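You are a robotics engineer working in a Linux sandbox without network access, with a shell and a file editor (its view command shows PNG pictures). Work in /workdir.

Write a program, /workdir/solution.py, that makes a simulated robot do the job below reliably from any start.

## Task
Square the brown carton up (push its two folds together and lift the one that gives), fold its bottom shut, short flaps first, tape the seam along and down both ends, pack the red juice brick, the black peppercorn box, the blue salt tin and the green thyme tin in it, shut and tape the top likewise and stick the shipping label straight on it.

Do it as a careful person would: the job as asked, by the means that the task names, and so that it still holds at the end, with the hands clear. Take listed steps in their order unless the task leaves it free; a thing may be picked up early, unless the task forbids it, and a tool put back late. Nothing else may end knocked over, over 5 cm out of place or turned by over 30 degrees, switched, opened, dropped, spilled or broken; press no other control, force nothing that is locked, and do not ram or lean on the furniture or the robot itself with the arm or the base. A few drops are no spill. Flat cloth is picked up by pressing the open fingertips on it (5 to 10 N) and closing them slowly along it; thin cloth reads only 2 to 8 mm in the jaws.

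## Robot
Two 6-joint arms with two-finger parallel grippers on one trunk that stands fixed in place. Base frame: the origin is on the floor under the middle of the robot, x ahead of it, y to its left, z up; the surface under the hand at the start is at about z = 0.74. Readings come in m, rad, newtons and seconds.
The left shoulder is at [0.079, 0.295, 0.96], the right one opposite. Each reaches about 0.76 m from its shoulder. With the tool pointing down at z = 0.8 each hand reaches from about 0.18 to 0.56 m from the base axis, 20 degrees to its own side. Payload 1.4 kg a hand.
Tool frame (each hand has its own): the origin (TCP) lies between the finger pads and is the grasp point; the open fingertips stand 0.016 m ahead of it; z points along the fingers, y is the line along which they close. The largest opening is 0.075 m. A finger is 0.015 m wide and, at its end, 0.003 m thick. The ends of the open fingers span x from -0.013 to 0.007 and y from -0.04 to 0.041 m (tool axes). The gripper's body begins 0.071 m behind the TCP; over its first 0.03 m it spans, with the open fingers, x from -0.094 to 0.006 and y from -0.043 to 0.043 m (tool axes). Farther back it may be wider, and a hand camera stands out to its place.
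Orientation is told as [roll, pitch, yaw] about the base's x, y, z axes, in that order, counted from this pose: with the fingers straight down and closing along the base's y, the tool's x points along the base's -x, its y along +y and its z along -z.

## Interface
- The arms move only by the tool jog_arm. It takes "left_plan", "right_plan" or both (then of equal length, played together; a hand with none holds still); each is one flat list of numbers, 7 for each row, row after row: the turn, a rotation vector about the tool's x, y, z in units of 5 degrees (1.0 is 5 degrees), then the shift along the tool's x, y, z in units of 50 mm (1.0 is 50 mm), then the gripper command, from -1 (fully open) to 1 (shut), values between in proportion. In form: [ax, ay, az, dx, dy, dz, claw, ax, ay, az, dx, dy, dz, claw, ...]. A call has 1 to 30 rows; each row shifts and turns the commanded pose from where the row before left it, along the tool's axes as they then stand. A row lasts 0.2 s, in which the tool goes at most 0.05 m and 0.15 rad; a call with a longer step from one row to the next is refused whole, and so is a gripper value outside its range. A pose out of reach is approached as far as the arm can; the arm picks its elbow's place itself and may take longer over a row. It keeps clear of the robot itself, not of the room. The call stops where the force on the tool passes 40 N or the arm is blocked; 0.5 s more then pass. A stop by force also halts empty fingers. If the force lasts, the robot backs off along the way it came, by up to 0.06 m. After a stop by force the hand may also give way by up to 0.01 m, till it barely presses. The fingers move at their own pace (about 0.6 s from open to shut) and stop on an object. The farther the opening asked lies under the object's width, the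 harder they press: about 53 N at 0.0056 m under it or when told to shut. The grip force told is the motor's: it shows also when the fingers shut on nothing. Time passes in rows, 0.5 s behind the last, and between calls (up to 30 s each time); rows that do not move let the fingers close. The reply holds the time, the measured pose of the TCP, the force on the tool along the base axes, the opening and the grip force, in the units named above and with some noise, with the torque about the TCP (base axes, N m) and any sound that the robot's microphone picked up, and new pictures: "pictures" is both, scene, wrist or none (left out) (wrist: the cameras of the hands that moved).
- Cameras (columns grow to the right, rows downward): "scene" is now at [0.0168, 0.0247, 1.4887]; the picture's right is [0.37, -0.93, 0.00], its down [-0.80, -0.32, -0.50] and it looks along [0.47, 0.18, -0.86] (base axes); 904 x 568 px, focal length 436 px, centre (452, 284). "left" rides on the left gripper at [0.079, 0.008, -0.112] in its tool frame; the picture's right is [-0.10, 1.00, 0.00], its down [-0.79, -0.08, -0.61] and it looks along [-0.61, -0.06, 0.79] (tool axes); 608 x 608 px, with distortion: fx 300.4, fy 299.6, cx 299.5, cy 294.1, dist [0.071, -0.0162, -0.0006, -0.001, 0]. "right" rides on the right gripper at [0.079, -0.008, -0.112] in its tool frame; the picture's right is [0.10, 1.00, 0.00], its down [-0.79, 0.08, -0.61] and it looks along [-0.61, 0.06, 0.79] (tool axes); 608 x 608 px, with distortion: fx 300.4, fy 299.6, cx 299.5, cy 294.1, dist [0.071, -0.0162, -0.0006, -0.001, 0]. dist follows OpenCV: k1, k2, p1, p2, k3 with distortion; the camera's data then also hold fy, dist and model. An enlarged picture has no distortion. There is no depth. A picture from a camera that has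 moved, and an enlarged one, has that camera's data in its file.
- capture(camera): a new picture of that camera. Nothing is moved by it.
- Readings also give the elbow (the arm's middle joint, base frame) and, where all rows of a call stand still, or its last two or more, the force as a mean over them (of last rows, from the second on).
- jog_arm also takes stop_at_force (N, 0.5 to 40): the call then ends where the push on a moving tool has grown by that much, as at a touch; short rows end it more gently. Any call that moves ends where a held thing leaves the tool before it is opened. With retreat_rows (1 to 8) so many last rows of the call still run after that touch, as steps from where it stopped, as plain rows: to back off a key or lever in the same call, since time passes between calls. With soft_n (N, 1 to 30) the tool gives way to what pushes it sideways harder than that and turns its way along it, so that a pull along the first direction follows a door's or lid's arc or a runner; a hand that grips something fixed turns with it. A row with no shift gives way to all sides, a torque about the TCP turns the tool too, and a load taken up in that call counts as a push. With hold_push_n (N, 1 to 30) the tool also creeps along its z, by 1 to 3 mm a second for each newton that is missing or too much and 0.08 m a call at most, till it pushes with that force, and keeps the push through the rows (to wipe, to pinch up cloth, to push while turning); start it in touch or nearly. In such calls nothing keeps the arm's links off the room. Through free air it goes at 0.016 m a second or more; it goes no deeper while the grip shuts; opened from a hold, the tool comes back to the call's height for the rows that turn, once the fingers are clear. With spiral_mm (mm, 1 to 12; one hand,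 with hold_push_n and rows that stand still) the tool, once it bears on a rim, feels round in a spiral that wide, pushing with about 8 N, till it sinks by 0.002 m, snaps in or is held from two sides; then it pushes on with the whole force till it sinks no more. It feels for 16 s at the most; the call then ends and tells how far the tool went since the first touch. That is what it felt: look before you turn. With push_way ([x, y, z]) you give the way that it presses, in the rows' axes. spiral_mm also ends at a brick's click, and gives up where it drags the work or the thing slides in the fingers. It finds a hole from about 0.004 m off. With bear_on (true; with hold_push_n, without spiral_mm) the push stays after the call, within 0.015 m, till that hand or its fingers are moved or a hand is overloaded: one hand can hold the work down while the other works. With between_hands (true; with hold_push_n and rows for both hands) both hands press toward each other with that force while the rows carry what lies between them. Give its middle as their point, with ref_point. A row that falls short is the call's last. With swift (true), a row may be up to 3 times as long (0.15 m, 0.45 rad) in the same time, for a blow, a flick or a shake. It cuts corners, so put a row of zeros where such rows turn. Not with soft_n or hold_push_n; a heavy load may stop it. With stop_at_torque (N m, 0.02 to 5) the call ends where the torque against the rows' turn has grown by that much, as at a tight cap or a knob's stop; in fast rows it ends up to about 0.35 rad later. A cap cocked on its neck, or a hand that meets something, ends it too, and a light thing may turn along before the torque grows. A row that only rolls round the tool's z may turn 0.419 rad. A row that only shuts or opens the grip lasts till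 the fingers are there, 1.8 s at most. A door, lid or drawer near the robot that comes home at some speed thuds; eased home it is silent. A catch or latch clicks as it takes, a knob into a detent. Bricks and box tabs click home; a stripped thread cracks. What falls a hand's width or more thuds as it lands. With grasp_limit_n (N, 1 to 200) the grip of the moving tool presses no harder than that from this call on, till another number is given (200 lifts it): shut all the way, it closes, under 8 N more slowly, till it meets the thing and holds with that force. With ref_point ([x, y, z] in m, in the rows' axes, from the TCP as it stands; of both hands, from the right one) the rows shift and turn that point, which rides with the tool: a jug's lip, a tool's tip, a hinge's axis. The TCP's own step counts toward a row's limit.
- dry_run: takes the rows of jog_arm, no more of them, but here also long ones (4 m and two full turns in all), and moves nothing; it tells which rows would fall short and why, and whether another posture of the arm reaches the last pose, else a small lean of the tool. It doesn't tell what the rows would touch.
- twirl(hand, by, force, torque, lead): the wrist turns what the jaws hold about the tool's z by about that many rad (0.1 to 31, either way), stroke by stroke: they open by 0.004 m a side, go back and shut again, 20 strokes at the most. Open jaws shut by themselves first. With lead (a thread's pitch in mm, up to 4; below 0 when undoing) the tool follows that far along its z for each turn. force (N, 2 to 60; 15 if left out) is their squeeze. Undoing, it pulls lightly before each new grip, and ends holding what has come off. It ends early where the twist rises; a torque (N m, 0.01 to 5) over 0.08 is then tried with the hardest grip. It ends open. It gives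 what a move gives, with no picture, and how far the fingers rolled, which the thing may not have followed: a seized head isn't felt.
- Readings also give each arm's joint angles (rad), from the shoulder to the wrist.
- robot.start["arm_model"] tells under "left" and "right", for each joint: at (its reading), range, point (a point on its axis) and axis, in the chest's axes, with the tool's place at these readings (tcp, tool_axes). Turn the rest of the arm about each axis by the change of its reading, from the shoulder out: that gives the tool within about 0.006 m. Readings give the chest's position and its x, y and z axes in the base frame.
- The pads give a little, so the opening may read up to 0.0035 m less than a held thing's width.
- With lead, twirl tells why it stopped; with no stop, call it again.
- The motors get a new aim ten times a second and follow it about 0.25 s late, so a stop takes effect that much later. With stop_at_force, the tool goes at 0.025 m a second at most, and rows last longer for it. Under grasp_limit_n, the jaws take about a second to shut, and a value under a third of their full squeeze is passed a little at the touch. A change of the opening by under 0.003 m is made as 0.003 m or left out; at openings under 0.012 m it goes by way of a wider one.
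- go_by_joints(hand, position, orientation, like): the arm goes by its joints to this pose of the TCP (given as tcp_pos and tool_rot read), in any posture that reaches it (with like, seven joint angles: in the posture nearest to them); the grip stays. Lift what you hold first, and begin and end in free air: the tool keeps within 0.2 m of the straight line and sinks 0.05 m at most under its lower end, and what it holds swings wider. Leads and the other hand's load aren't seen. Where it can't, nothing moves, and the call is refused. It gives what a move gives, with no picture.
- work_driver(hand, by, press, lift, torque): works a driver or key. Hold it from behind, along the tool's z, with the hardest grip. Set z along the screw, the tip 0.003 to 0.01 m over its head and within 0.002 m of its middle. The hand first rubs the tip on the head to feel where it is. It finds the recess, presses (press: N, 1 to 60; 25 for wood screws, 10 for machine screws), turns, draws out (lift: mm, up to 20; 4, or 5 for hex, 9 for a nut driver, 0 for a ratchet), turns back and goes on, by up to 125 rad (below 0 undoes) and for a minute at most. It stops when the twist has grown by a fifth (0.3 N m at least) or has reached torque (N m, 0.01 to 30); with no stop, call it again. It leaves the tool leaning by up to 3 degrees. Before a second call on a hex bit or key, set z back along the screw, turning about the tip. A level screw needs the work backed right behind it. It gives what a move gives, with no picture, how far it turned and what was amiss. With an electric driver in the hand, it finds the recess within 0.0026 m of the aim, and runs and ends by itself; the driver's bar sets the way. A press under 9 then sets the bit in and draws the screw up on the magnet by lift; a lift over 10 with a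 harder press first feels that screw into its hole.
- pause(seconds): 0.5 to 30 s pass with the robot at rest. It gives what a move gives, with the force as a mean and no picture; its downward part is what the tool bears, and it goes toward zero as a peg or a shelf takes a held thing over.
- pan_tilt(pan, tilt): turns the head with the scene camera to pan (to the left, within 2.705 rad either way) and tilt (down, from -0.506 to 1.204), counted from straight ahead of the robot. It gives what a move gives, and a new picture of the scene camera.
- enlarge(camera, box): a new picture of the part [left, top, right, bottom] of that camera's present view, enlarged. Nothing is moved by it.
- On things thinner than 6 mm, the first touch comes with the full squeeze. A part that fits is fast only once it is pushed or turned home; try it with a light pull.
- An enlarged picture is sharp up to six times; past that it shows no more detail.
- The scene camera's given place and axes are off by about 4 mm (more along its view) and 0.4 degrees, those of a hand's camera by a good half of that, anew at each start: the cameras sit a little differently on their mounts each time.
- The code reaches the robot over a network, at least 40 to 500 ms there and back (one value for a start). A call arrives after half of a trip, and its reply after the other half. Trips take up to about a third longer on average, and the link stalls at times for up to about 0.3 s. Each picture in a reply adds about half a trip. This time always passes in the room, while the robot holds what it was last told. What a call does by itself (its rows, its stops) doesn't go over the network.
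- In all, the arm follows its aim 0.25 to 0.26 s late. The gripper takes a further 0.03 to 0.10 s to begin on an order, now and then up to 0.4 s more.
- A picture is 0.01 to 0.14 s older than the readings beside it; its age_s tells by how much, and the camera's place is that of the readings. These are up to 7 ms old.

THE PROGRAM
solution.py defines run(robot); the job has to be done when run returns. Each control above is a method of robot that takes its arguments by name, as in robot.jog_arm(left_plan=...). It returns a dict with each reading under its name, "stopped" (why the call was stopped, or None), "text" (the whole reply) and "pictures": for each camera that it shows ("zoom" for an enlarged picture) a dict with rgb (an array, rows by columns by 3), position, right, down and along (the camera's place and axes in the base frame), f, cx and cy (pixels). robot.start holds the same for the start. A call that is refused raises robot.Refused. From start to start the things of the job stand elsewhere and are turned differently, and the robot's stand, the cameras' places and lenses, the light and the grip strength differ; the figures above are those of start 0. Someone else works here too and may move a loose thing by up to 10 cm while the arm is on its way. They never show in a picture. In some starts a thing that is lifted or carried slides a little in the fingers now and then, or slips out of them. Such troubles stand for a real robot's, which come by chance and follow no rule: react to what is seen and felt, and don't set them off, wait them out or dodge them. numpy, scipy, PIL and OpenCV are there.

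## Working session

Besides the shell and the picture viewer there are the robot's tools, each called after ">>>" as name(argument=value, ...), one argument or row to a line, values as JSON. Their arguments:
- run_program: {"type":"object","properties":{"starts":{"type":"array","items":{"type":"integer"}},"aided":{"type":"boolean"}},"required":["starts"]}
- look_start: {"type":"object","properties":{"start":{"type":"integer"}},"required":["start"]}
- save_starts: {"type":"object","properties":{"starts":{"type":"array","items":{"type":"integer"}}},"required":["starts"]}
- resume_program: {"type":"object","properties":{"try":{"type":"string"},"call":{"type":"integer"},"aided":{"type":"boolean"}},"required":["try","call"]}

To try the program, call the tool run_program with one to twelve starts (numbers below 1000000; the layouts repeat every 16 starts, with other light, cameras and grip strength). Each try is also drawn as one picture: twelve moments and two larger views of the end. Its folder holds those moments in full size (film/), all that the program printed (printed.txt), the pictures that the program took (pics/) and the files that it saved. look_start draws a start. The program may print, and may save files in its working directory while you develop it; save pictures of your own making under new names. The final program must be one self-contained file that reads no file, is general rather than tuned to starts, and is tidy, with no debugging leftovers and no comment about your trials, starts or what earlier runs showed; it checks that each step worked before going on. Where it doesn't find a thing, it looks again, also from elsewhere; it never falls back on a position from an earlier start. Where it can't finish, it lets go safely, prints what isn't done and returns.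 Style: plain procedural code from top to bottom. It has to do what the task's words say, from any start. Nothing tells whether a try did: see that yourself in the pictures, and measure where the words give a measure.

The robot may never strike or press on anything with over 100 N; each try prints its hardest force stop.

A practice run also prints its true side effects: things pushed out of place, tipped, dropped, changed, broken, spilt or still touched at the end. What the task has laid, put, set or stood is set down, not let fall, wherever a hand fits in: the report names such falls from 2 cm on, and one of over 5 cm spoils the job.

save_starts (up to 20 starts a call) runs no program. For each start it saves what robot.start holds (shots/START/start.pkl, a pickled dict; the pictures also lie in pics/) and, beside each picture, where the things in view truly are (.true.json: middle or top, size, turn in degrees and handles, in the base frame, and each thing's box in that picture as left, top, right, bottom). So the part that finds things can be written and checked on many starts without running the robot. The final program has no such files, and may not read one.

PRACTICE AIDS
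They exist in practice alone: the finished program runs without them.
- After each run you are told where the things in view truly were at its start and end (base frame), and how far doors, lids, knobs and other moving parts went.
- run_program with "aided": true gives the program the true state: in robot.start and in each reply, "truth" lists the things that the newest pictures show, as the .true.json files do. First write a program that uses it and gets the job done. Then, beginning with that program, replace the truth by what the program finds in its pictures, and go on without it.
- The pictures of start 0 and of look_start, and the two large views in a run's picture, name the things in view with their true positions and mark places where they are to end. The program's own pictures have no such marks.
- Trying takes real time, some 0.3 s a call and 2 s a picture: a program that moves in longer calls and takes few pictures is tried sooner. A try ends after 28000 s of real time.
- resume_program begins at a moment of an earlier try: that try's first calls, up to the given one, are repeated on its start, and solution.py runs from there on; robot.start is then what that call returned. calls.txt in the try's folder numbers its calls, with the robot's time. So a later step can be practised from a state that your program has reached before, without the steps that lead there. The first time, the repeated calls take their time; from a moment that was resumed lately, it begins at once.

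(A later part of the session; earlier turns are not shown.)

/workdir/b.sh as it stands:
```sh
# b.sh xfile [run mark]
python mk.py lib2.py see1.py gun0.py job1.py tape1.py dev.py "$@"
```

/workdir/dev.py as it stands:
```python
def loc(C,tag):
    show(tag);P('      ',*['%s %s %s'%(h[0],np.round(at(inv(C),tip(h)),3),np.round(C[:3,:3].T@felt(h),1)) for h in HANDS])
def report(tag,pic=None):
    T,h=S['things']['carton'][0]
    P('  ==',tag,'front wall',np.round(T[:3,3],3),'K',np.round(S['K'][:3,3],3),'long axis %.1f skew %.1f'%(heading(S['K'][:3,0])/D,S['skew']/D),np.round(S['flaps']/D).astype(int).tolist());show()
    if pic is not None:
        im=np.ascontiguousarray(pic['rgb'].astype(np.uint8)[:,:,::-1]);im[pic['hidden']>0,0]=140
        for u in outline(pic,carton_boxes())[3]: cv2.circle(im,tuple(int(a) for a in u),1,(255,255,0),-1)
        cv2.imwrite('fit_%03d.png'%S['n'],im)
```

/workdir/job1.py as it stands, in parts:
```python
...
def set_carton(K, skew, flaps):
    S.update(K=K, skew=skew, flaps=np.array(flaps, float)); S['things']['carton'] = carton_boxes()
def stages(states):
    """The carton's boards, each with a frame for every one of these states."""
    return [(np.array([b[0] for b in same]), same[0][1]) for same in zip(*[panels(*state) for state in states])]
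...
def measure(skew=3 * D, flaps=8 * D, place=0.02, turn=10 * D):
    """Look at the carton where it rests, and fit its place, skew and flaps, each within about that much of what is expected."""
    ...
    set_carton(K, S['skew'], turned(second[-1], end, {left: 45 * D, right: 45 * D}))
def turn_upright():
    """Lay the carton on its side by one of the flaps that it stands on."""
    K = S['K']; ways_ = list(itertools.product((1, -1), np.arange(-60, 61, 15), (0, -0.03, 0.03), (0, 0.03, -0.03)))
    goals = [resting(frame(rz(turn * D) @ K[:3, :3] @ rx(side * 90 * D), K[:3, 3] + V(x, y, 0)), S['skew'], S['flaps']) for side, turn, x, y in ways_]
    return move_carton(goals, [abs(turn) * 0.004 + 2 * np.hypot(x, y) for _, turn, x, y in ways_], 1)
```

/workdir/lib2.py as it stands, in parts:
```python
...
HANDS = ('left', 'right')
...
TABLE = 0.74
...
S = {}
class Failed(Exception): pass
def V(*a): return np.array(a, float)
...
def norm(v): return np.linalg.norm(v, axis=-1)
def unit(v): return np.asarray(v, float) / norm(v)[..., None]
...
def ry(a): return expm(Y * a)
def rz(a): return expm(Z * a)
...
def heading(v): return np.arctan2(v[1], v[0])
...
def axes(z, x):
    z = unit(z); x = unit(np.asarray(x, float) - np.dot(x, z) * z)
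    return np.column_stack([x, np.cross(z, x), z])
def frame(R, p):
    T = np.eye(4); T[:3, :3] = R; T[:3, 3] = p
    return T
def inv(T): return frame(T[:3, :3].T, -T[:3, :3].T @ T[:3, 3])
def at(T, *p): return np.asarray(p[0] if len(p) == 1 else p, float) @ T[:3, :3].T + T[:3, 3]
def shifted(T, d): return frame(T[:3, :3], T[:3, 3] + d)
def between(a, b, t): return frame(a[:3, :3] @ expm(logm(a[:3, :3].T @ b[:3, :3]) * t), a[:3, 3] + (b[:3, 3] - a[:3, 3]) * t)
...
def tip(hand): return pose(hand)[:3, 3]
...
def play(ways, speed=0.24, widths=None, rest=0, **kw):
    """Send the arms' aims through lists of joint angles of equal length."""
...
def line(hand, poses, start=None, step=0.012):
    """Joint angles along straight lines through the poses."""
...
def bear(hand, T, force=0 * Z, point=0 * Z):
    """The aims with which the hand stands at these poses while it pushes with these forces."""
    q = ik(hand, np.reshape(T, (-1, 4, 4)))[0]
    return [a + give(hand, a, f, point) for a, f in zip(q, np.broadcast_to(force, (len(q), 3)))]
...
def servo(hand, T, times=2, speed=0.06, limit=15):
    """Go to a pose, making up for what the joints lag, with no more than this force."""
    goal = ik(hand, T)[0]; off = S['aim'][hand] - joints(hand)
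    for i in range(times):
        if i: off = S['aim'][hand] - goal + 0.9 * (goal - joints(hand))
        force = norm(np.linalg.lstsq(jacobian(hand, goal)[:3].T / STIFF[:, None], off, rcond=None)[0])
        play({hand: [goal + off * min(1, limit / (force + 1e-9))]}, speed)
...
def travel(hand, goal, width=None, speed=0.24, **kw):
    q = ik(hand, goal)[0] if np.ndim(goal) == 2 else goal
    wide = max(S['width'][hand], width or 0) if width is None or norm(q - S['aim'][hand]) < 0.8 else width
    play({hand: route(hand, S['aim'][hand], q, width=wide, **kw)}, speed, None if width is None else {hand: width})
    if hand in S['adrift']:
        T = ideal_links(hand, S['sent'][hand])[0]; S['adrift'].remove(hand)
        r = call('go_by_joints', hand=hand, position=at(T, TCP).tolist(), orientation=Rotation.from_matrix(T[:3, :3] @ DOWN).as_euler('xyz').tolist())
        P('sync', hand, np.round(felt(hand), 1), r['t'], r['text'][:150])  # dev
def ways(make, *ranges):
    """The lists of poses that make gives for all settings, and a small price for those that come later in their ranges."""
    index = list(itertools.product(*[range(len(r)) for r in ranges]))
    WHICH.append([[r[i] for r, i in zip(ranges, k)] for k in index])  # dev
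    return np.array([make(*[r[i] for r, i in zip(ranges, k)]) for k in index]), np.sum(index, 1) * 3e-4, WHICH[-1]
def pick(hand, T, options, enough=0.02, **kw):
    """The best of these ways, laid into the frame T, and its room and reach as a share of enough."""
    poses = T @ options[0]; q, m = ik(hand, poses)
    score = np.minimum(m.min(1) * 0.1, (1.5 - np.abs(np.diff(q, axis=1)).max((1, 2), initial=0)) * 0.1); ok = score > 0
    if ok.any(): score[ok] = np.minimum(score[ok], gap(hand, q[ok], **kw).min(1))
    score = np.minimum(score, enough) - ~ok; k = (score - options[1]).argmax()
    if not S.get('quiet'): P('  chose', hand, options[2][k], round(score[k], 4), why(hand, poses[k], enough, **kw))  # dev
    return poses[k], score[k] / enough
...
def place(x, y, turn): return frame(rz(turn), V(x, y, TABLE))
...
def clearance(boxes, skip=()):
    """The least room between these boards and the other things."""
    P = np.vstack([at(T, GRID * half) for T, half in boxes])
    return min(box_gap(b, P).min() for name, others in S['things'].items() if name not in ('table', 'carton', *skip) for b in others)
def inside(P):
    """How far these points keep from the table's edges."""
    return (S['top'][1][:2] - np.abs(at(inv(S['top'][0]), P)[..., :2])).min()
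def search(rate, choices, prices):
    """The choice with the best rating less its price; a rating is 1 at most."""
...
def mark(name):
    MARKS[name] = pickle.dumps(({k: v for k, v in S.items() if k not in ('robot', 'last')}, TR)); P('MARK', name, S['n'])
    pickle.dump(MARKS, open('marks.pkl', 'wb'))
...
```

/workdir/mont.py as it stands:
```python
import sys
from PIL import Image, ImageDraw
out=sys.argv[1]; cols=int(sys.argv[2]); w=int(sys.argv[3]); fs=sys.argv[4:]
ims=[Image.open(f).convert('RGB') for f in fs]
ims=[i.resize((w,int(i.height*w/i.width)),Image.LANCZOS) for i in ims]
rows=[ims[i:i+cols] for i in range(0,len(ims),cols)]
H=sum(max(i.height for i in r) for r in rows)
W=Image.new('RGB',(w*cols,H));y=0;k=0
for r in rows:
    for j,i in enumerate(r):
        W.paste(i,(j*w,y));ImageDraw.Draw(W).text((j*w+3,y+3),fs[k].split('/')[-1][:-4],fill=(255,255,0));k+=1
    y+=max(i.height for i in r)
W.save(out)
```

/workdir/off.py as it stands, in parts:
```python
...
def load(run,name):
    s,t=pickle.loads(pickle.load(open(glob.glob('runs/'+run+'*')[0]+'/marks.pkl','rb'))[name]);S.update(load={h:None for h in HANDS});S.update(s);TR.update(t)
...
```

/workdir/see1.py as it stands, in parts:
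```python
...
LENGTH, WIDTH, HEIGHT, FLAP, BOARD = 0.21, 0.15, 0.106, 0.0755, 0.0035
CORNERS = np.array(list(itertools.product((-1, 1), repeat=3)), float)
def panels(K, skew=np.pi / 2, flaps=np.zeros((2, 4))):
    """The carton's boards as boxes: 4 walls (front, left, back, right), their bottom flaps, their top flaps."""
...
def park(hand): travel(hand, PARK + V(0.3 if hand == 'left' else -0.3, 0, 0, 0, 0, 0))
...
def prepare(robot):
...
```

```bash
cd /workdir && cat r.sh m.sh l.sh; sh r.sh | cut -c1-260 | tail -150
```

```text
R=$(ls -d runs/* | tail -1); grep -v '^#[0-9]* t=[0-9.]* .*o=0.0[0-9]* *$' $R/log.txt | grep -v '^#.*heard' | sed 's/ bbf.*//' | awk '/^  roller/{printf "%s", $0; next} {print}' | sed 's/  */ /g; s/0\././g' | cut -c1-200; tail -3 $R/printed.txt
# m.sh cols width pattern [tail n]: montage of last run's pictures
R=$(ls -d runs/* | tail -1); F=$(ls $R/pics/*.png | grep -v '/000_' | grep -E "$3" | tail -${4:-12}); [ -n "$F" ] && python mont.py v/a.png $1 $2 $F
R=$(ls -d runs/* | tail -1); echo $R; grep -v '^#[0-9]* t=[0-9.]* .*o=0.0[0-9]* *$' $R/log.txt | tail -${1:-80}; tail -3 $R/printed.txt
 T 42 ([.393, -.081, .869], -17.0, 90)
 l [ .07 -.001 .037] [ .2 .2 -.5] r [-.117 .292 -.113] [.4 .7 7.7]
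 T 56 ([.392, -.078, .869], -17.0, 90)
 l [ .071 -. .026] [-.2 -.1 -5.2] r [-.117 .292 -.113] [.4 .6 7.5]
 T 72 ([.392, -.077, .869], -18.0, 90)
 l [ .073 -.001 .012] [-.1 -. -8.9] r [-.117 .292 -.113] [.5 .6 7.5]
 T 90 ([.391, -.077, .869], -18.0, 90)
 l [ .074 -.001 -.002] [ -.5 . -16. ] r [-.117 .292 -.113] [.5 .6 7.4]
 roller [-.11 .001 -.054] [-.12 . -.047] 3 [6. . .] [5.1 1.4 1. ] L [ .072 -.002 -.002] ['heard: rip'] T ([.391, -.077, .869], -18.0, 90)
 roller [-.11 .002 -.05 ] [-.11 . -.046] 3 [6. . 2.] [5.5 1. 2.1] L [ .072 -.002 -.002] [] T ([.391, -.077, .869], -18.0, 90)
 roller [-.11 .001 -.048] [-.11 . -.042] 3 [6. . 2.4] [5.7 2. 3.1] L [ .072 -.002 -.002] [] T ([.391, -.077, .869], -18.0, 90)
 roller [-.11 .001 -.042] [-.11 . -.04] 3 [6. .3 3.2] [5.6 1.3 3. ] L [ .072 -.002 -.002] [] T ([.391, -.077, .869], -18.0, 90)
 roller [-.11 .001 -.037] [-.11 . -.034] 3 [6. .3 3.4] [5.7 1.6 3.2] L [ .072 -.002 -.002] ['heard: rip'] T ([.391, -.077, .869], -18.0, 90)
 roller [-.109 .001 -.025] [-.11 . -.029] 3 [6. .3 3.7] [5.4 . 2.4] L [ .072 -.002 -.002] [] T ([.391, -.077, .869], -18.0, 90)
 roller [-.109 .001 -.018] [-.109 . -.017] 3 [ 6. -. 3.1] [5.7 1. 2.7] L [ .072 -.002 -.002] ['heard: rip'] T ([.391, -.077, .869], -18.0, 90)
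 roller [-.109 .001 -.013] [-.109 . -.014] 3 [ 6. -.1 3.1] [5.6 .5 2.3] L [ .072 -.002 -.002] [] T ([.391, -.077, .869], -18.0, 90)
 roller [-.114 .002 -.013] [-.109 .001 -.013] 3 [.5 . 1.5] [.5 .5 1.1] L [ .073 -.002 -.002] [] T ([.391, -.077, .869], -18.0, 90)
 roller [-.109 .003 .022] [-.109 . .022] 3 [. . .] [ . .1 -.7] L [ .074 -.001 -.002] [] T ([.391, -.077, .869], -18.0, 90)
 roller [-.087 .003 .011] [-.087 . .02 ] 3 [. . .] [-.2 .7 1.6] L [ .074 -.001 -.002] ['heard: rip'] T ([.391, -.077, .869], -18.0, 90)
 roller [-.087 .001 .009] [-.087 . .011] 3 [ . . -6.] [-.2 .4 -5.7] L [ .074 -.001 -.002] [] T ([.391, -.077, .869], -18.0, 90)
 roller [-.074 .001 .008] [-.073 . .009] 3 [ .7 . -6. ] [ .5 . -6. ] L [ .073 -.001 -.002] ['heard: rip'] T ([.391, -.077, .869], -18.0, 90)
 roller [-.06 -. .008] [-.06 . .008] 3 [ .7 -.2 -6. ] [ .5 .2 -5.8] L [ .074 -.001 -.002] [] T ([.391, -.077, .869], -18.0, 90)
 roller [-.05 -. .008] [-.049 . .008] 3 [ .7 -.1 -6. ] [ .5 .4 -5.9] L [ .073 -.002 -.002] ['heard: rip'] T ([.391, -.077, .869], -18.0, 90)
 roller [-.051 .001 .007] [-.05 -. .008] 3 [-. -. -8.] [-. .5 -7.7] L [ .074 -.001 -.002] [] T ([.391, -.077, .869], -18.0, 90)
 roller [-.033 -.001 .008] [-.037 . .007] 4 [ .7 . -6. ] [ .2 .6 -6.3] L [ .213 -.35 .23 ] ['heard: rip'] T ([.391, -.077, .869], -18.0, 90)
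 roller [-.015 .001 .007] [-.019 . .008] 11 [ .5 .1 -6. ] [ .1 -. -6.3] L [ .213 -.35 .23 ] ['heard: rip'] T ([.391, -.077, .869], -18.0, 90)
 roller [ .002 -. .006] [-.001 . .007] 18 [ .3 -. -6. ] [-.1 -.1 -6.2] L [ .213 -.35 .23 ] ['heard: rip'] T ([.391, -.077, .869], -18.0, 90)
 roller [ .016 -.002 .006] [.016 . .006] 24 [ .2 -. -6. ] [ .3 .2 -5.7] L [ .213 -.35 .23 ] ['heard: rip'] T ([.391, -.077, .869], -18.0, 90)
 roller [.029 .001 .005] [.03 . .006] 30 [ .4 .2 -6. ] [ .1 . -6.1] L [ .213 -.35 .229] ['heard: rip'] T ([.391, -.077, .869], -18.0, 90)
 roller [.041 . .005] [.043 . .005] 35 [ .3 .1 -6. ] [ .5 .4 -5.6] L [ .213 -.35 .229] [] T ([.391, -.077, .869], -18.0, 90)
 roller [.054 .001 .005] [.055 . .005] 39 [ .6 .3 -6. ] [ .4 -. -5.9] L [ .213 -.35 .229] ['heard: rip'] T ([.391, -.077, .869], -18.0, 90)
 roller [.067 . .005] [.068 . .005] 44 [ .7 .3 -6. ] [ .7 .1 -5.8] L [ .213 -.35 .229] ['heard: rip'] T ([.391, -.077, .869], -18.0, 90)
 roller [.081 .001 .005] [.081 . .005] 49 [ .9 .4 -6. ] [-.2 -1. -6.9] L [ .213 -.35 .229] ['heard: rip'] T ([.391, -.077, .869], -18.0, 90)
 roller [.094 .003 .005] [.095 . .005] 52 [ .4 . -6. ] [-.6 -1.1 -6.7] L [ .213 -.35 .229] [] T ([.383, -.076, .873], -18.0, 89)
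 roller [.101 .002 .004] [.102 . .005] 52 [ .1 -.3 -6. ] [ .4 -.1 -5.5] L [ .213 -.35 .229] [] T ([.383, -.076, .873], -18.0, 89)
 chose left [-.02, -.02, 20, 150, 180] .015 {'reach': ((.15), 0, [-.6, .8, .7, 1.3, -.1, .1])}
 roller [.125 .003 .003] [.13 . .004] 52 [. . .] [2.1 1.8 1.1] L [-.023 -.02 -.003] ['heard: rip'] T ([.383, -.078, .869], -19.0, 90)
 roller [.131 .001 . ] [.13 . .004] 52 [1.6 1.2 1. ] [1.8 1.6 1.2] L [-.025 -.021 -.003] [] T ([.383, -.078, .869], -19.0, 90)
 roller [ .132 -.001 -.019] [ .13 . -.022] 52 [. . .] [-.9 -1.2 -.4] L [-.023 -.019 -.003] [] T ([.383, -.078, .869], -19.0, 90)
 roller [ .127 .002 -.02 ] [ .126 . -.022] 52 [-6. -. -.] [-7.9 -2.5 -1.6] L [-.021 -.019 -.004] ['heard: rip'] T ([.383, -.078, .869], -19.0, 90)
 roller [ .127 .007 -.038] [ .127 . -.029] 52 [-6. -. -2.] [-6.4 -.7 -1.4] L [-.021 -.019 -.004] ['heard: rip'] T ([.383, -.078, .869], -19.0, 90)
 roller [ .127 .007 -.053] [ .127 . -.047] 52 [-6. -.1 -1.4] [-6.7 -1.4 -1.1] L [-.021 -.019 -.004] [] T ([.383, -.078, .869], -19.0, 90)
 roller [ .127 .005 -.066] [ .127 . -.059] 52 [-6. -.9 -1.9] [-5.6 -1.1 -.5] L [-.02 -.019 -.004] [] T ([.383, -.078, .869], -19.0, 90)
 rip rip rip rip rip rip rip rip rip rip rip rip rip rip rip rip rip
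 roller [ .127 .005 -.069] [ .127 .005 -.066] 44 [-4. -. -.] [-2.7 1.6 .9] L [-.021 -.019 -.004] ['heard: snap'] T ([.383, -.078, .869], -19.0, 90)
 roller [ .155 .009 -.07 ] [ .157 .005 -.066] 44 [. . .] [1.5 1.8 1.6] L [-.023 -.02 -.003] [] T ([.383, -.078, .869], -19.0, 90)
taped True
 gun put [.535, -.269, .769] off (array([ 2., -1., -69.]), 74.0, 0) | model 72 1 beta 1 roller [ .618 -.15 .838] F [-.9 -1.7 1. ] o .0599
 == measured .79 front wall [ .385 -.078 .869] K [ .414 -.007 .869] long axis 16.7 skew 87.5 [[90, 90, 90, 90], [1, -1, 0, 0]]
 T ([.383, -.078, .869], -19.0, 90)
MARK taped 303
 search .55 price .06
 chose left [1, -42, 0, 1] -1.0604 {'reach': ((-.6), 10, [-1.1, 1.5, 2.2, -2.1, 1.2, 1.6]), 'table': ((-.046), 10), 'plate': ((-.023), 0), 'carton': ((-.017), 4)}
 chose right [1, -36, 0, -1] -.0483 {'table': ((-.044), 10), 'plate': ((-.048), 0)}
 chose left [1, -39, 0, -1] .004 {'red juice brick': ((.004), 0)}
 chose right [-1, -42, 0, -1] -1.0936 {'reach': ((-.94), 7, [.9, 1.6, 1.8, -2.5, .1, .1]), 'table': ((-.125), 8), 'plate': ((-.053), 10), 'carton': ((-.017), 5)}
 chose left [-1, -42, 0, -1] -1.0195 {'reach': ((-.19), 10, [-1.1, .8, 2.6, -1.7, 1.2, 1.5]), 'plate': ((-.036), 10), 'carton': ((-.018), 9)}
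 chose right [-1, -36, 0, 1] -.0316 {'table': ((.004), 1), 'plate': ((-.032), 10)}
 chose left [-1, -36, 0, -1] -1.0952 {'reach': ((-.95), 10, [-.8, 1.3, .2, 1.8, .6, 1.3]), 'carton': ((-.019), 9)}
 chose right [1, -42, 0, 1] -1.0698 {'reach': ((-.7), 7, [.4, 1.7, 1.4, -2.2, .5, .4]), 'table': ((-.125), 10), 'plate': ((-.033), 10), 'carton': ((-.018), 1)}
move left 9 [ .414 -.007 .818] 145.66581177956596 .54536395318055
 chose right [0, 0, 15, 210, 180] .02 {}
 T pinched ([.42, -.087, .869], -1.0, 90)
 l [.322 .068 .777] [ .2 -1.7 2.3] r [ .42 -.011 .922] [ .4 3. -1.9]
 T pinched ([.421, -.086, .869], -1.0, 90)
 l [.329 .075 .776] [.7 2.1 .8] r [ .316 -.377 1.14 ] [.3 .2 .1]
 T carry ([.422, -.088, .869], -1.0, 90)
 l [.331 .075 .795] [-.2 3.2 1.6] r [ .316 -.377 1.14 ] [.3 .2 .1]
 T carry ([.422, -.088, .869], -1.0, 90)
 l [.341 .1 .826] [.1 2.1 1.3] r [ .316 -.377 1.14 ] [.2 .2 .2]
 T carry ([.422, -.088, .869], -1.0, 90)
 l [.356 .119 .854] [-.2 1.3 1.2] r [ .316 -.377 1.14 ] [.2 .2 .2]
 T carry ([.422, -.088, .869], -1.0, 90)
 l [.365 .131 .872] [.1 1.2 2.4] r [ .316 -.377 1.14 ] [.2 .2 .2]
 T carry ([.422, -.088, .869], -1.0, 90)
 l [.372 .137 .884] [-.1 .9 3.2] r [ .316 -.377 1.14 ] [.2 .2 .2]
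 T carry ([.422, -.088, .869], -1.0, 90)
 l [.378 .136 .897] [ .1 .7 -.8] r [ .316 -.377 1.14 ] [.2 .2 .2]
 T carry ([.422, -.088, .869], -1.0, 90)
 l [.377 .128 .893] [ .1 .9 -.3] r [ .316 -.377 1.14 ] [.2 .2 .3]
 T down ([.427, -.096, .869], .0, 90)
 l [.377 .128 .869] [ .8 .4 -.7] r [ .316 -.378 1.14 ] [. .3 .4]
 == measured .05 front wall [ .432 -.006 .742] K [ .434 -.008 .818] long axis 139.1 skew 87.5 [[87, 90, 94, 90], [1, -1, -1, 3]]
 T ([.427, -.096, .869], .0, 90) fbf:90 lbf:90
MARK side 332
 search .9 price .00
 chose left [1, 30, .05, -1] -.0495 {'reach': ((.01), 0, [.1, 1.4, 1.8, -1.5, -1.3, -1.5]), 'table': ((-.04), 1), 'red juice brick': ((-.05), 1), 'black peppercorn box': ((-.01), 0)}
 chose right [1, 0, .05, 1] -1.1266 {'reach': ((-1.27), 0, [1.2, 1.9, .2, 2.5, -1.2, -1.6]), 'table': ((-.064), 1), 'plate': ((-.042), 0), 'carton': ((-.017), 2)}
 chose left [1, 60, .05, -1] -1.0675 {'reach': ((-.68), 0, [.0, 1.6, .2, 2.2, -.7, -.6]), 'label feeder': ((.005), 1), 'label': ((-.019), 1)}
 chose right [1, 0, .05, -1] -1.0957 {'reach': ((-.96), 0, [.9, 1.3, .2, 1.6, .1, -.0]), 'carton': ((-.018), 1)}
 chose left [-1, 30, .05, 1] .012 {}
 chose right [-1, 0, .05, -1] -1.1188 {'reach': ((-1.19), 2, [1.1, 1.6, .2, 2.7, -1.3, -1.7]), 'plate': ((-.022), 10), 'carton': ((-.018), 1)}
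 chose left [-1, 45, .05, 1] -1.167 {'reach': ((-1.67), 0, [-.2, 1.5, .2, 1.9, -.7, -1.0]), 'carton': ((-.014), 8)}
 chose right [-1, -15, .05, 1] -1.0619 {'reach': ((-.62), 2, [.5, 1.3, .2, 1.3, .2, -.4]), 'carton': ((-.015), 2), 'gun': ((-.023), 10)}
move left 10 [.43 . .798] 163.0 .9
 T pinched ([.427, -.096, .869], .0, 90)
 l [.487 .084 .895] [ .5 -1.6 -.9] r [ .316 -.378 1.139] [. .3 .6]
 T carry ([.427, -.096, .869], .0, 90)
 l [.487 .085 .913] [ . -.2 .3] r [ .316 -.378 1.139] [. .3 .6]
 T carry ([.427, -.096, .869], .0, 90)
 l [.472 .067 .958] [-.3 .5 -1.4] r [ .316 -.378 1.139] [.1 .3 .5]
 T carry ([.427, -.096, .869], .0, 90)
 l [.454 .046 .981] [-.4 .6 -.9] r [ .316 -.377 1.139] [.1 .3 .5]
 T carry ([.427, -.096, .869], .0, 90)
 l [.433 .019 .985] [-.8 1.6 .5] r [ .316 -.377 1.139] [.1 .3 .5]
 T carry ([.427, -.096, .869], .0, 90)
 l [ .415 -.01 .979] [-.7 1.2 .7] r [ .316 -.377 1.139] [.1 .3 .5]
 T carry ([.427, -.096, .869], .0, 90)
 l [ .399 -.039 .959] [ .7 . -.8] r [ .316 -.377 1.139] [.1 .3 .5]
 T carry ([.427, -.096, .869], .0, 90)
 l [ .389 -.066 .929] [ 1.1 -.3 -1.5] r [ .316 -.377 1.139] [. .3 .6]
 T down ([.427, -.096, .869], .0, 90)
 l [ .397 -.078 .926] [ 1.1 -.6 -9.5] r [ .316 -.377 1.139] [. .3 .6]
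 == measured .79 front wall [.432 .056 .798] K [ .429 -.021 .798] long axis 179.3 skew 91.8 [[77, 84, 94, 90], [0, -1, 2, 1]]
 T ([.427, -.096, .869], -1.0, 90) fbf:90 lbf:90
MARK upright 352
```

View /workdir/runs/062_start6/film.png

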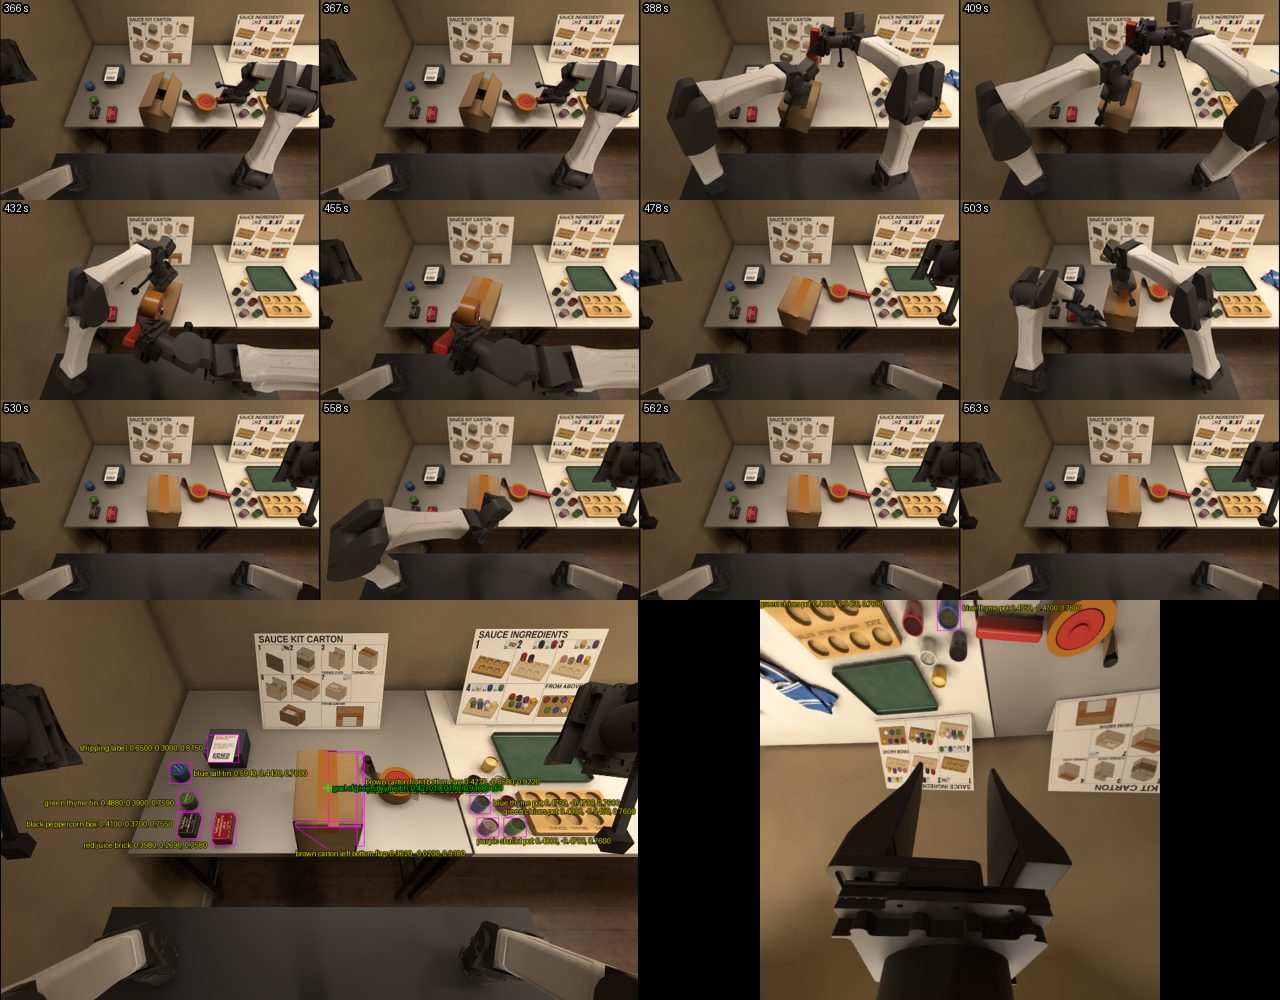

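```bash
cd /workdir && cat off.py mock.py mk.py && cat job1_old.py | head -120
```

```text
# offline helper: from off import *; load('056','gun')
import glob,sys
for f in ('lib2.py','see1.py','gun0.py','job1.py','tape1.py','dev.py'): exec(open(f).read(),globals())
def P(*a): print(*a)
def load(run,name):
    s,t=pickle.loads(pickle.load(open(glob.glob('runs/'+run+'*')[0]+'/marks.pkl','rb'))[name]);S.update(load={h:None for h in HANDS});S.update(s);TR.update(t)
def joints(h): return S['aim'][h]
import sys,pickle,json,numpy as np,os,copy
src=open('solution.py').read();G={'__name__':'sol'};exec(src,G)
from scipy.spatial.transform import Rotation as Rot
s=int(sys.argv[1])
class Mock:
    class Refused(Exception): pass
    def __init__(self):
        self.start=pickle.load(open(f'shots/{s}/start.pkl','rb'));T={}
        f=f'runs/007_start{s}/truth.pkl'
        if os.path.exists(f):
            for l in pickle.load(open(f,'rb')):
                for t in (l if isinstance(l,list) else l['truth']): T[t['name']]=t
        for c in ['scene','left','right']:
            for t in json.load(open(f'shots/{s}/pics/000_{c}.true.json'))['things']: T[t['name']]=t
        l=T['shipping label'];a=np.radians(l['yaw']+90);T.setdefault('red tape gun',dict(name='red tape gun',centre=list(G['rz'](a)@[-0.096,-0.581,-0.046]+l['centre']),yaw=l['yaw']+100,tilt=0,size=[.3,.12,.058]))
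        self.start['truth']=list(T.values());self.start['stopped']=None;self.start['text']=''
        for p in self.start['pictures'].values():
            for k in ('position','right','down','along'): p[k]=np.array(p[k])
        self.r=dict(self.start);self.worst=1
    def jog_arm(self,**kw):
        r=dict(self.r)
        for h in ('left','right'):
            if h+'_plan' in kw:
                rows=np.reshape(kw[h+'_plan'],(-1,7));p=np.array(r[h+'_tcp_pos']);R=Rot.from_euler('xyz',r[h+'_tool_rot']).as_matrix()@G['DOWN']
                assert np.linalg.norm(rows[:,:3],axis=1).max()*5*np.pi/180<=0.15 and np.linalg.norm(rows[:,3:6],axis=1).max()<=1,rows
                for w in rows: p=p+R@w[3:6]*0.05;R=R@G['expm'](w[:3]*5*np.pi/180)
                r[h+'_tcp_pos']=p;r[h+'_tool_rot']=Rot.from_matrix(R@G['DOWN']).as_euler('xyz');r[h+'_opening']=(1-rows[-1,6])*0.0375
        r['t']+=0.2*len(rows)+0.7;self.r=r;return r
    def __getattr__(self,n):
        def f(**kw):
            r=dict(self.r);r['pictures']=dict(self.start['pictures'],zoom=self.start['pictures']['scene']);return r
        return f
G['fit_outline']=lambda pics,shape,x,*a,**k:(x,1,None,None)
G['felt']=lambda *a,**k:np.zeros(3);G['joints']=lambda h:G['S']['aim'][h] if 'aim' in G['S'] else G['ideal_joints'](h,G['reading'](h))[0]
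if os.environ.get('PATCH'): exec(os.environ['PATCH'],G)
G['run'](Mock())
import sys,pickle,base64,zlib,glob
files=[a for a in sys.argv[1:] if a.endswith('.py')];rest=[a for a in sys.argv[1:] if not a.endswith('.py')]
src=''.join(open(f).read() for f in files)
if rest:
    d=glob.glob('runs/'+rest[0]+'*')[0];m=pickle.load(open(d+'/marks.pkl','rb'))[rest[1]]
    src+='\nSTATE=%r\n'%((rest[1],base64.b64encode(zlib.compress(m))),);print(d,'call',pickle.loads(m)[0]['n'])
open('solution.py','w').write(src)
# ---- the carton
def carton_boxes(): return panels(S['K'], S['skew'], S['flaps'])
def set_carton(K, skew, flaps):
    S.update(K=K, skew=skew, flaps=np.array(flaps, float)); S['things']['carton'] = carton_boxes()
def resting(K, skew, flaps):
    """The carton's frame, moved up or down till its lowest corner is on the table."""
    return shifted(K, (TABLE - min(at(T, CORNERS * half)[:, 2].min() for T, half in panels(K, skew, flaps))) * Z)
def sheet():
    """The frame of the lying carton's front wall: x toward the top flaps, y toward the left fold."""
    K = S['K']; p = at(K, V(np.cos(S['skew']), -np.sin(S['skew']), 0) * WIDTH / 2)
    return frame(rz(heading(K[:3, 2])), V(p[0], p[1], TABLE))
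def scene(point, half=None):
    """A picture from the head, turned to the point; with half, enlarged to that many metres round it."""
    pic = look('scene')
    if half is None: return pic
    u = pixel(pic, point); r = half * pic['M'][0, 0] / norm(point - pic['T'][:3, 3]); h, w = pic['hidden'].shape; r = V(r * w / h, r)
    u = np.clip(u, r, V(w, h) - r)
    return view('scene', call('enlarge', camera='scene', box=[int(a) for a in np.r_[u - r, u + r]])['pictures']['zoom'])
def measure(skew=3 * D, flaps=8 * D, place=0.02, turn=10 * D):
    """Look at the carton where it rests, and fit its place, skew and flaps, each within about that much of what is expected."""
    K, was = S['K'], S['flaps']; pics = [scene(K[:3, 3], 0.2)]
    lying = abs(K[2, 1]) > 0.7
    def state(x):
        a, f = S['skew'] + x[3], was + x[4:].reshape(2, 4); T = frame(rz(x[2]) @ K[:3, :3], K[:3, 3] + V(x[0], x[1], 0))
        if lying: T[2, 3] = TABLE + BOARD + np.sin(a) * WIDTH / 2
        return T, a, f
    spread = np.r_[place, place, turn, skew, np.broadcast_to(flaps, (2, 4)).ravel()]
    fits = [fit_outline(pics, lambda x: panels(*state(x)), V(0, 0, 0, s * skew, *[0] * 8), spread, (48, 32, 16, 8, 5)) for s in (0, -1, 1)]
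    x, share = max(fits, key=lambda f: f[1])[:2]
    set_carton(*state(x))
    report('measured %.2f' % share, pics[0])  # dev
    return share
def slide_flat(goal):
    """Drag the flat carton under the open fingertips till its front wall has this frame."""
    C = sheet(); turn = wrap(heading(goal[:3, 0]) - heading(C[:3, 0]))
    def grip(hand_turn, y, z): return frame(aim_axes(0, 0, hand_turn * D), V(0, y, z))
    mk = lambda c, y: [T @ grip(c, y, z) for T, z in ((C, 0.05), (C, 0.01), (between(C, goal, 0.5), 0.01), (goal, 0.01), (goal, 0.05))]
    up, down, *way, off = mk(*choose('right', mk, range(0, 360, 30), (-0.075, -0.11, -0.14), width=0.07, touch=['table', 'carton'], cost=lambda c, y: -y * 0.01))
    travel('right', up, 0.07); go('right', shifted(down, -0.008 * Z)); push('right', down, -7 * Z)
    push('right', [between(down, way[-1], t) for t in np.linspace(0, 1, 9)[1:]], -7 * Z + 3 * unit(way[-1][:3, 3] - down[:3, 3] + 1e-6))
    push('right', way[-1], -3 * Z); go('right', off)
    set_carton(goal @ inv(C) @ S['K'], S['skew'], S['flaps'])
def notch(C, angle, dip, toward, camera, x=0.0, width=0.025):
    """The pose in which the open fingertips straddle the lying carton's right fold when its walls stand at this angle."""
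    dip = max(dip * D, 0.4 * angle); yaw = heading(C[:3, 0]); R = aim_axes(np.pi / 2 - dip, yaw + toward * D, yaw + (toward + camera) * D); a = max(angle, dip)
    fold = V(x, -LENGTH / 2 - WIDTH * np.cos(angle) - BOARD * np.sin(angle), BOARD + WIDTH * np.sin(angle) - BOARD * np.cos(angle))
    deep = min(width * np.cos(dip) / np.sin(a), (fold[2] + 0.002) / np.sin(dip))
    return frame(R, at(C, fold + deep * V(0, np.cos(a), -np.sin(a))) + np.sign(R[2, 1]) * R[:, 1] * width / 2)
def open_carton():
    """Raise the back flap, pin the front flap under it, and lift the right fold."""
    C = sheet(); A = C[:3, :3]; yaw = heading(A[:, 0]); spot = lambda R, *p: frame(R, at(C, *p))
    mk = lambda l, t: [spot(aim_axes(l * D, yaw + t * D, yaw + (t + 90) * D), *p) for p in ((-0.155, -0.13, 0.04), (-0.155, -0.13, 0), (-0.1, -0.13, 0.06), (-0.06, -0.07, 0.004))]
    RL = mk(*choose('left', mk, (48, 44), (0, -10, -20), width=0, touch=['table'], skip=['arm', 'carton'], cost=lambda l, t: -(l + t / 2) * 1e-4))[0][:3, :3]
    mk = lambda l, t, c: [spot(aim_axes(l * D, yaw + t * D, yaw + (t + c) * D), -0.012, -0.165, z) for z in (0.05, 0.011)]
    up, down = mk(*choose('right', mk, (15, 30), range(60, 121, 30), range(0, 360, 30), width=0, touch=['table', 'carton'], force=-14 * Z - 3 * A[:, 0], other=bear('left', [spot(RL, -0.09, -0.13, 0.065), spot(RL, -0.06, -0.07, 0.01)], 6 * A[:, 0]), cost=lambda l, t, c: l * 1e-4, enough=0.025))
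    travel('right', up, 0); go('right', shifted(down, -0.008 * Z)); push('right', down, -12 * Z)
    travel('left', spot(RL, -0.145, -0.13, 0.04), 0)
    go('left', spot(RL, -0.145, -0.13, -0.004), speed=0.05); loc(C, 'table')
    go('left', spot(RL, -0.135, -0.13, -0.001), spot(RL, -0.118, -0.13, -0.001), speed=0.025); anchor = tip('right')
    play({'left': bear('left', frame(RL, tip('left')), 4 * A[:, 0]), 'right': bear('right', down, -14 * Z - 3 * A[:, 0])}, 0.06); e = at(inv(C), tip('left')) - (tip('right') - anchor) @ A
    loc(C, 'edge')  # dev
    moved = lambda: (tip('right') - anchor) * V(1, 1, 0)
    for a in V(10, 20, 30, 42, 55) * D:
        servo('left', shifted(spot(RL, e[0] + FLAP * (1 - np.cos(a)) + 0.003, -0.13, e[2] + FLAP * np.sin(a) + 0.003), moved()), limit=9)
        loc(C, 'flap')  # dev
    for p in ((-0.098, -0.1, 0.036), (-0.08, -0.07, 0.016), (-0.064, -0.07, 0.003)): servo('left', shifted(spot(RL, *p), moved()), limit=7)
    pin = frame(RL, tip('left')); push('left', pin, -8 * Z); push('left', pin, -16 * Z); C = shifted(C, moved()); go('right', shifted(pose('right'), 0.05 * Z))
    loc(C, 'pinned')  # dev
    low = -np.sign(RL[2, 1]) * Y
    def wedge(w): push('left', shifted(pin, -RL @ low * w / 2), -16 * Z, point=low * w / 2, widths={'left': w})
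    for w in (0.02, 0.04, 0.06): wedge(w)
    loc(C, 'wedged')  # dev
    def mk(d, t, c):
        arc = [notch(C, a * D, d, t, c, -0.02) for a in (10, 20, 30, 40, 50)]
        return [shifted(arc[0], A @ V(0, -0.03, 0.06)), shifted(arc[0], A @ V(0, -0.03, 0.003))] + arc
    up, down, *arc = mk(*choose('right', mk, (42, 48, 54, 60), range(70, 111, 10), (90, -90), width=0.025, touch=['table'], skip=['carton'], cost=lambda d, t, c: (abs(t - 90) + d) * 1e-4, enough=0.015))
    travel('right', up, 0.025); go('right', down, arc[0], speed=0.05)
    loc(C, 'under')  # dev
    for T in arc[1:]:
        push('right', T, A @ V(0, 5, 4))
        loc(C, 'lift')  # dev
    wedge(0)
    go('right', arc[-2], arc[-3], shifted(arc[-3], A @ V(0, -0.045, 0)), shifted(arc[-3], A @ V(0, -0.06, 0.05)))
    push('left', pin, 0 * Z); go('left', up_from(pin))
    flaps = np.zeros((2, 4)); flaps[0, 2] = -30 * D
    set_carton(flat_frame(*at(C, 0.012, 0.005, 0)[:2], yaw, 20 * D), 20 * D, flaps)
def up_from(T): return shifted(T, 0.015 * Z - 0.09 * T[:3, 2] * V(1, 1, 0.6))
def bend_walls(angle, shift):
    """Push the two folds together till the walls stand at this angle; the left fold moves to the right by shift meanwhile."""
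    C = sheet(); A = C[:3, :3]; yaw = heading(A[:, 0]); skew = S['skew']
    angles = np.linspace(skew, 110 * D, 7); slid = [shifted(C, -A[:, 1] * shift * s) for s in (np.cos(skew) - np.cos(angles)) / (np.cos(skew) - np.cos(110 * D))]
    def mk(l, t, c):
        R = aim_axes(l * D, yaw + t * D, yaw + (t + c) * D)
        return [frame(R, at(C, 0, LENGTH / 2 + 0.015, z)) for z in (0.06, 0.003)] + [frame(R, at(G, 0, LENGTH / 2 + 0.003, 0.003)) for G in slid]
    up, down, *stop = mk(*choose('left', mk, (48, 44), range(-105, -59, 15), (90, -90), width=0, touch=['table'], skip=['carton', 'arm'], cost=lambda l, t, c: (abs(t + 90) - l) * 1e-4, enough=0.015))
    mk = lambda *way: [shifted(notch(C, skew, *way), A @ V(0, -0.045, 0.04))] + [notch(G, a, *way) for G, a in zip(slid + slid[-1:], [*angles, angle])]
    way = choose('right', mk, (42, 48, 54), range(70, 111, 10), (90, -90), width=0.025, touch=['table'], skip=['carton', 'arm'], cost=lambda d, t, c: (abs(t - 90) + d) * 1e-4, enough=0.015); near, *arc, last = mk(*way)
    travel('left', up, 0); go('left', shifted(down, -0.006 * Z)); push('left', stop[0], -3 * Z)
    travel('right', near, 0.025); go('right', shifted(arc[0], -0.03 * A[:, 1]), arc[0])
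    loc(C, 'set')  # dev
    for L, R, a in zip(stop, arc, angles):
        F = (4 if a == skew else min(11, 6.3 * norm(L[:3, 3] - R[:3, 3]) / np.sin(a) / 0.25)) * unit(L[:3, 3] - R[:3, 3])
        play({'left': bear('left', L, -F * V(1, 1, 0) - 3 * Z), 'right': bear('right', R, F)}, 0.08)
        loc(C, round(a / D))  # dev
    G = slid[-1]; F = A @ V(0, 3, -11)
    play({'left': bear('left', stop[-1], -3 * A[:, 1] - 2 * Z), 'right': bear('right', notch(G, 115 * D, *way), F)}, 0.08)
    loc(C, 'down')  # dev
    go('left', shifted(stop[-1], A @ V(0, 0.02, 0.02)), shifted(stop[-1], A @ V(0, 0.11, 0.11)))
    loc(C, 'left off')  # dev
    for a in np.linspace(115 * D, angle, 4)[1:]:
        push('right', notch(G, a, *way), A @ V(0, 2, -9))
        loc(C, (round(a / D), np.round(notch(G, a, *way)[2, 3] - TABLE, 3)))  # dev
    rest = 0.7 * (angle - 15 * D)
    for a, f in ((angle - 15 * D, 6), (angle - 30 * D, 3), (rest, 0)):
        push('right', notch(G, a, *way), A @ V(0, 0.2, -1) * f)
        loc(C, 'back')  # dev
    go('right', shifted(notch(G, rest, *way), A @ V(0, -0.06, 0.05)))
    set_carton(flat_frame(*G[:2, 3], yaw, rest), rest, S['flaps'])
```

```bash
cd /workdir && python - <<'E'
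s=open('job1.py').read()
i=s.index('def turn_upright():')
s=s[:i]+'''def axle(K):
    """The frame on the line through both long walls about which the carton is turned over: x along the seam away from the robot, z up."""
    return frame(rz(heading(np.sign(K[0, 0]) * K[:3, 0])), at(K, 0, 0, 0.03))
def flank_ways(goal, sense):
    """The ways in which both hands' shut fingertips carry the carton between them to this axle's frame, turning it over by sense half turns."""
    K = S['K']; A = axle(K); high = lambda T: shifted(T, (TABLE + 0.17 - T[2, 3]) * Z if sense else 0.02 * Z); part = np.linspace(0, 1, 7)
    frames = np.array([A, A] + [between(high(A), high(goal), t) for t in part] + [goal, goal]); angles = sense * np.pi * np.r_[0, 0, part, 1, 1]
    path = [T @ frame(ry(a), 0 * Z) @ inv(A) @ K for T, a in zip(frames, angles)]; other = None
    yield path[-1], min([clearance(panels(T, S['skew'], S['flaps'])) for T in path[2:]] + [inside(at(goal, CORNERS * V(0.09, 0.07, 0)))]) / 0.02
    for hand, side in zip(HANDS, (1, -1)):
        def way(down, ahead, camera):
            R = [axes(V(ahead, -side, -down), ry(camera * D + a) @ Z) for a in angles]
            return [frame(r, side * (WIDTH / 2 + BOARD) * Y + 0.003 * r[:, 0] + V(0, side * 0.04, 0.04) * (k in (0, len(R) - 1))) for k, r in enumerate(R)]
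        options = ways(way, (0.27, 0.35, 0.18), (0, 0.15, -0.15, 0.25), (0, 20, -20, 180, 160, -160) if sense else (0, 30, -30, 60, -60, -90))
        yield pick(hand, frames, options, 0.012, width=0, touch=['carton'], skip=['arm'], carton=stages([(T, S['skew'], S['flaps']) for T in path]))
def carry_between(places, prices, over, force=8):
    """Take the carton between both hands and set it down upright at one of these places."""
    choices = [(shifted(place(*p), (HEIGHT / 2 + BOARD + 0.03) * Z), sense) for p in places for sense in ((1, -1) if over else (0,))]
    choice, rating = search(lambda c: (r for _, r in flank_ways(*c)), choices, np.repeat(prices, 1 + over))
    K, L, R = [p for p, _ in flank_ways(*choice)]
    def hold(k, force, speed=0.08):
        F = force * unit((L[k] - R[k])[:3, 3]); play({'left': bear('left', L[k], -F), 'right': bear('right', R[k], F)}, speed)
        loc(np.eye(4), k)  # dev
    travel('left', L[0], 0); travel('right', R[0], 0)
    for hand, W in zip(HANDS, (L, R)): servo(hand, shifted(W[1], 0.3 * (W[0] - W[1])[:3, 3] * V(1, 1, 0)))
    hold(1, 2, 0.03); hold(1, force, 0.03)
    if abs(norm(tip('left') - tip('right')) - WIDTH - 2 * BOARD) > 0.015: raise Failed('the carton is not between the hands')
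    for k in range(2, len(L) - 1): hold(k, force)
    hold(-2, 0, 0.03); play({'left': line('left', L[-1:], step=1), 'right': line('right', R[-1:], step=1)}, 0.06)
    set_carton(K, S['skew'], S['flaps'])
'''
open('job1.py','w').write(s)
E
cat > t9.py <<'E'
from off import *
load('062','taped')
print(S['K'],S['things'].keys())
import time
for p in [(0.43,0,-17*D),(0.43,0,0),(0.46,0,-17*D),(0.40,0,-17*D)]:
  for sense in (1,-1):
    t=time.time();print(p,sense,[round(r,2) for _,r in flank_ways(shifted(place(*p),(HEIGHT/2+BOARD+0.03)*Z),sense)],time.time()-t)
E
python t9.py
```

```text
[[-0.9436  0.3311  0.      0.4135]
 [ 0.3311  0.9436  0.     -0.0069]
 [ 0.      0.     -1.      0.8685]
 [ 0.      0.      0.      1.    ]] dict_keys(['table', 'plate', 'mast', 'red juice brick', 'black peppercorn box', 'blue salt tin', 'green thyme tin', 'green chives pot', 'purple shallot pot', 'blue thyme pot', 'label feeder', 'walls', 'leaflet', 'carton', 'label', 'gun'])
  chose left [0.35, 0.15, 180] 0.012 {}
  chose right [0.35, -0.15, 160] 0.012 {}
(0.43, 0, -0.29670597283903605) 1 [np.float64(-0.33), np.float64(1.0), np.float64(1.0)] 0.1336514949798584
  chose left [0.27, 0.15, 0] 0.012 {}
  chose right [0.35, -0.15, -20] 0.0093 {'reach': ((0.09), 1, [0.1, 0.7, 2.4, -0.7, 1.2, 2.0])}
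(0.43, 0, -0.29670597283903605) -1 [np.float64(-0.33), np.float64(1.0), np.float64(0.77)] 0.1379854679107666
  chose left [0.35, 0.25, 160] -1.0029 {'reach': ((-0.03), 8, [-0.1, 0.5, 2.2, -0.4, -1.1, -2.1])}
  chose right [0.27, 0, 180] 0.011 {'gun': ((0.011), 10)}
(0.43, 0, 0) 1 [np.float64(0.5), np.float64(-83.57), np.float64(0.92)] 0.13821959495544434
  chose left [0.35, 0.15, 20] 0.003 {'red juice brick': ((0.003), 9)}
  chose right [0.35, 0, -20] -1.0143 {'reach': ((-0.14), 1, [0.1, 0.7, 2.6, -1.1, 1.0, 2.2]), 'gun': ((-0.007), 9)}
(0.43, 0, 0) -1 [np.float64(0.5), np.float64(0.25), np.float64(-84.52)] 0.1350717544555664
  chose left [0.35, 0.25, 180] 0.0114 {'label': ((0.011), 9)}
  chose right [0.27, -0.15, 160] -0.0014 {'reach': ((0.05), 9, [0.1, 0.9, 2.2, -0.7, 1.3, 2.0]), 'gun': ((-0.001), 9)}
(0.46, 0, -0.29670597283903605) 1 [np.float64(1.17), np.float64(0.95), np.float64(-0.11)] 0.1326913833618164
  chose left [0.35, 0.15, 0] 0.012 {}
  chose right [0.35, -0.15, -20] 0.0093 {'reach': ((0.09), 1, [0.1, 0.7, 2.4, -0.7, 1.2, 2.0]), 'gun': ((0.01), 9)}
(0.46, 0, -0.29670597283903605) -1 [np.float64(1.17), np.float64(1.0), np.float64(0.77)] 0.1329951286315918
  chose left [0.35, 0.15, 180] 0.012 {}
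  chose right [0.35, -0.15, 160] 0.012 {}
(0.4, 0, -0.29670597283903605) 1 [np.float64(-1.83), np.float64(1.0), np.float64(1.0)] 0.13179349899291992
  chose left [0.35, 0.25, -20] 0.0117 {'red juice brick': ((0.012), 9)}
  chose right [0.35, -0.15, -20] 0.0093 {'reach': ((0.09), 1, [0.1, 0.7, 2.4, -0.7, 1.2, 2.0])}
(0.4, 0, -0.29670597283903605) -1 [np.float64(-1.83), np.float64(0.98), np.float64(0.77)] 0.13290143013000488
```

```bash
cd /workdir && sed -i 's/\[inside(at(goal, CORNERS \* V(0.09, 0.07, 0)))\]/[inside(at(goal, CORNERS * V(0.065, 0.04, 0)))]/' job1.py && cat > x12.py <<'E'
def run(robot):
    st=prepare(robot)
    if st=='taped':
        c=list(itertools.product((0.43,0.45,0.47),(0,0.02,-0.02),V(-17,-25,-10)*D))
        carry_between(c,[abs(x-0.43)+abs(y)+0.1*abs(t+17*D) for x,y,t in c],1);park('left');park('right');measure(1*D,8*D);mark('upright')
E
sh b.sh x12.py 062 taped && python mock.py 6 && tail -20 log.txt | cut -c1-200
```

```text
runs/062_start6 call 303Traceback (most recent call last):
  File "/workdir/mock.py", line 36, in <module>
    G['run'](Mock())
    ~~~~~~~~^^^^^^^^
  File "<string>", line 842, in run
  File "<string>", line 742, in carry_between
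sol.Failed: the carton is not between the hands
```

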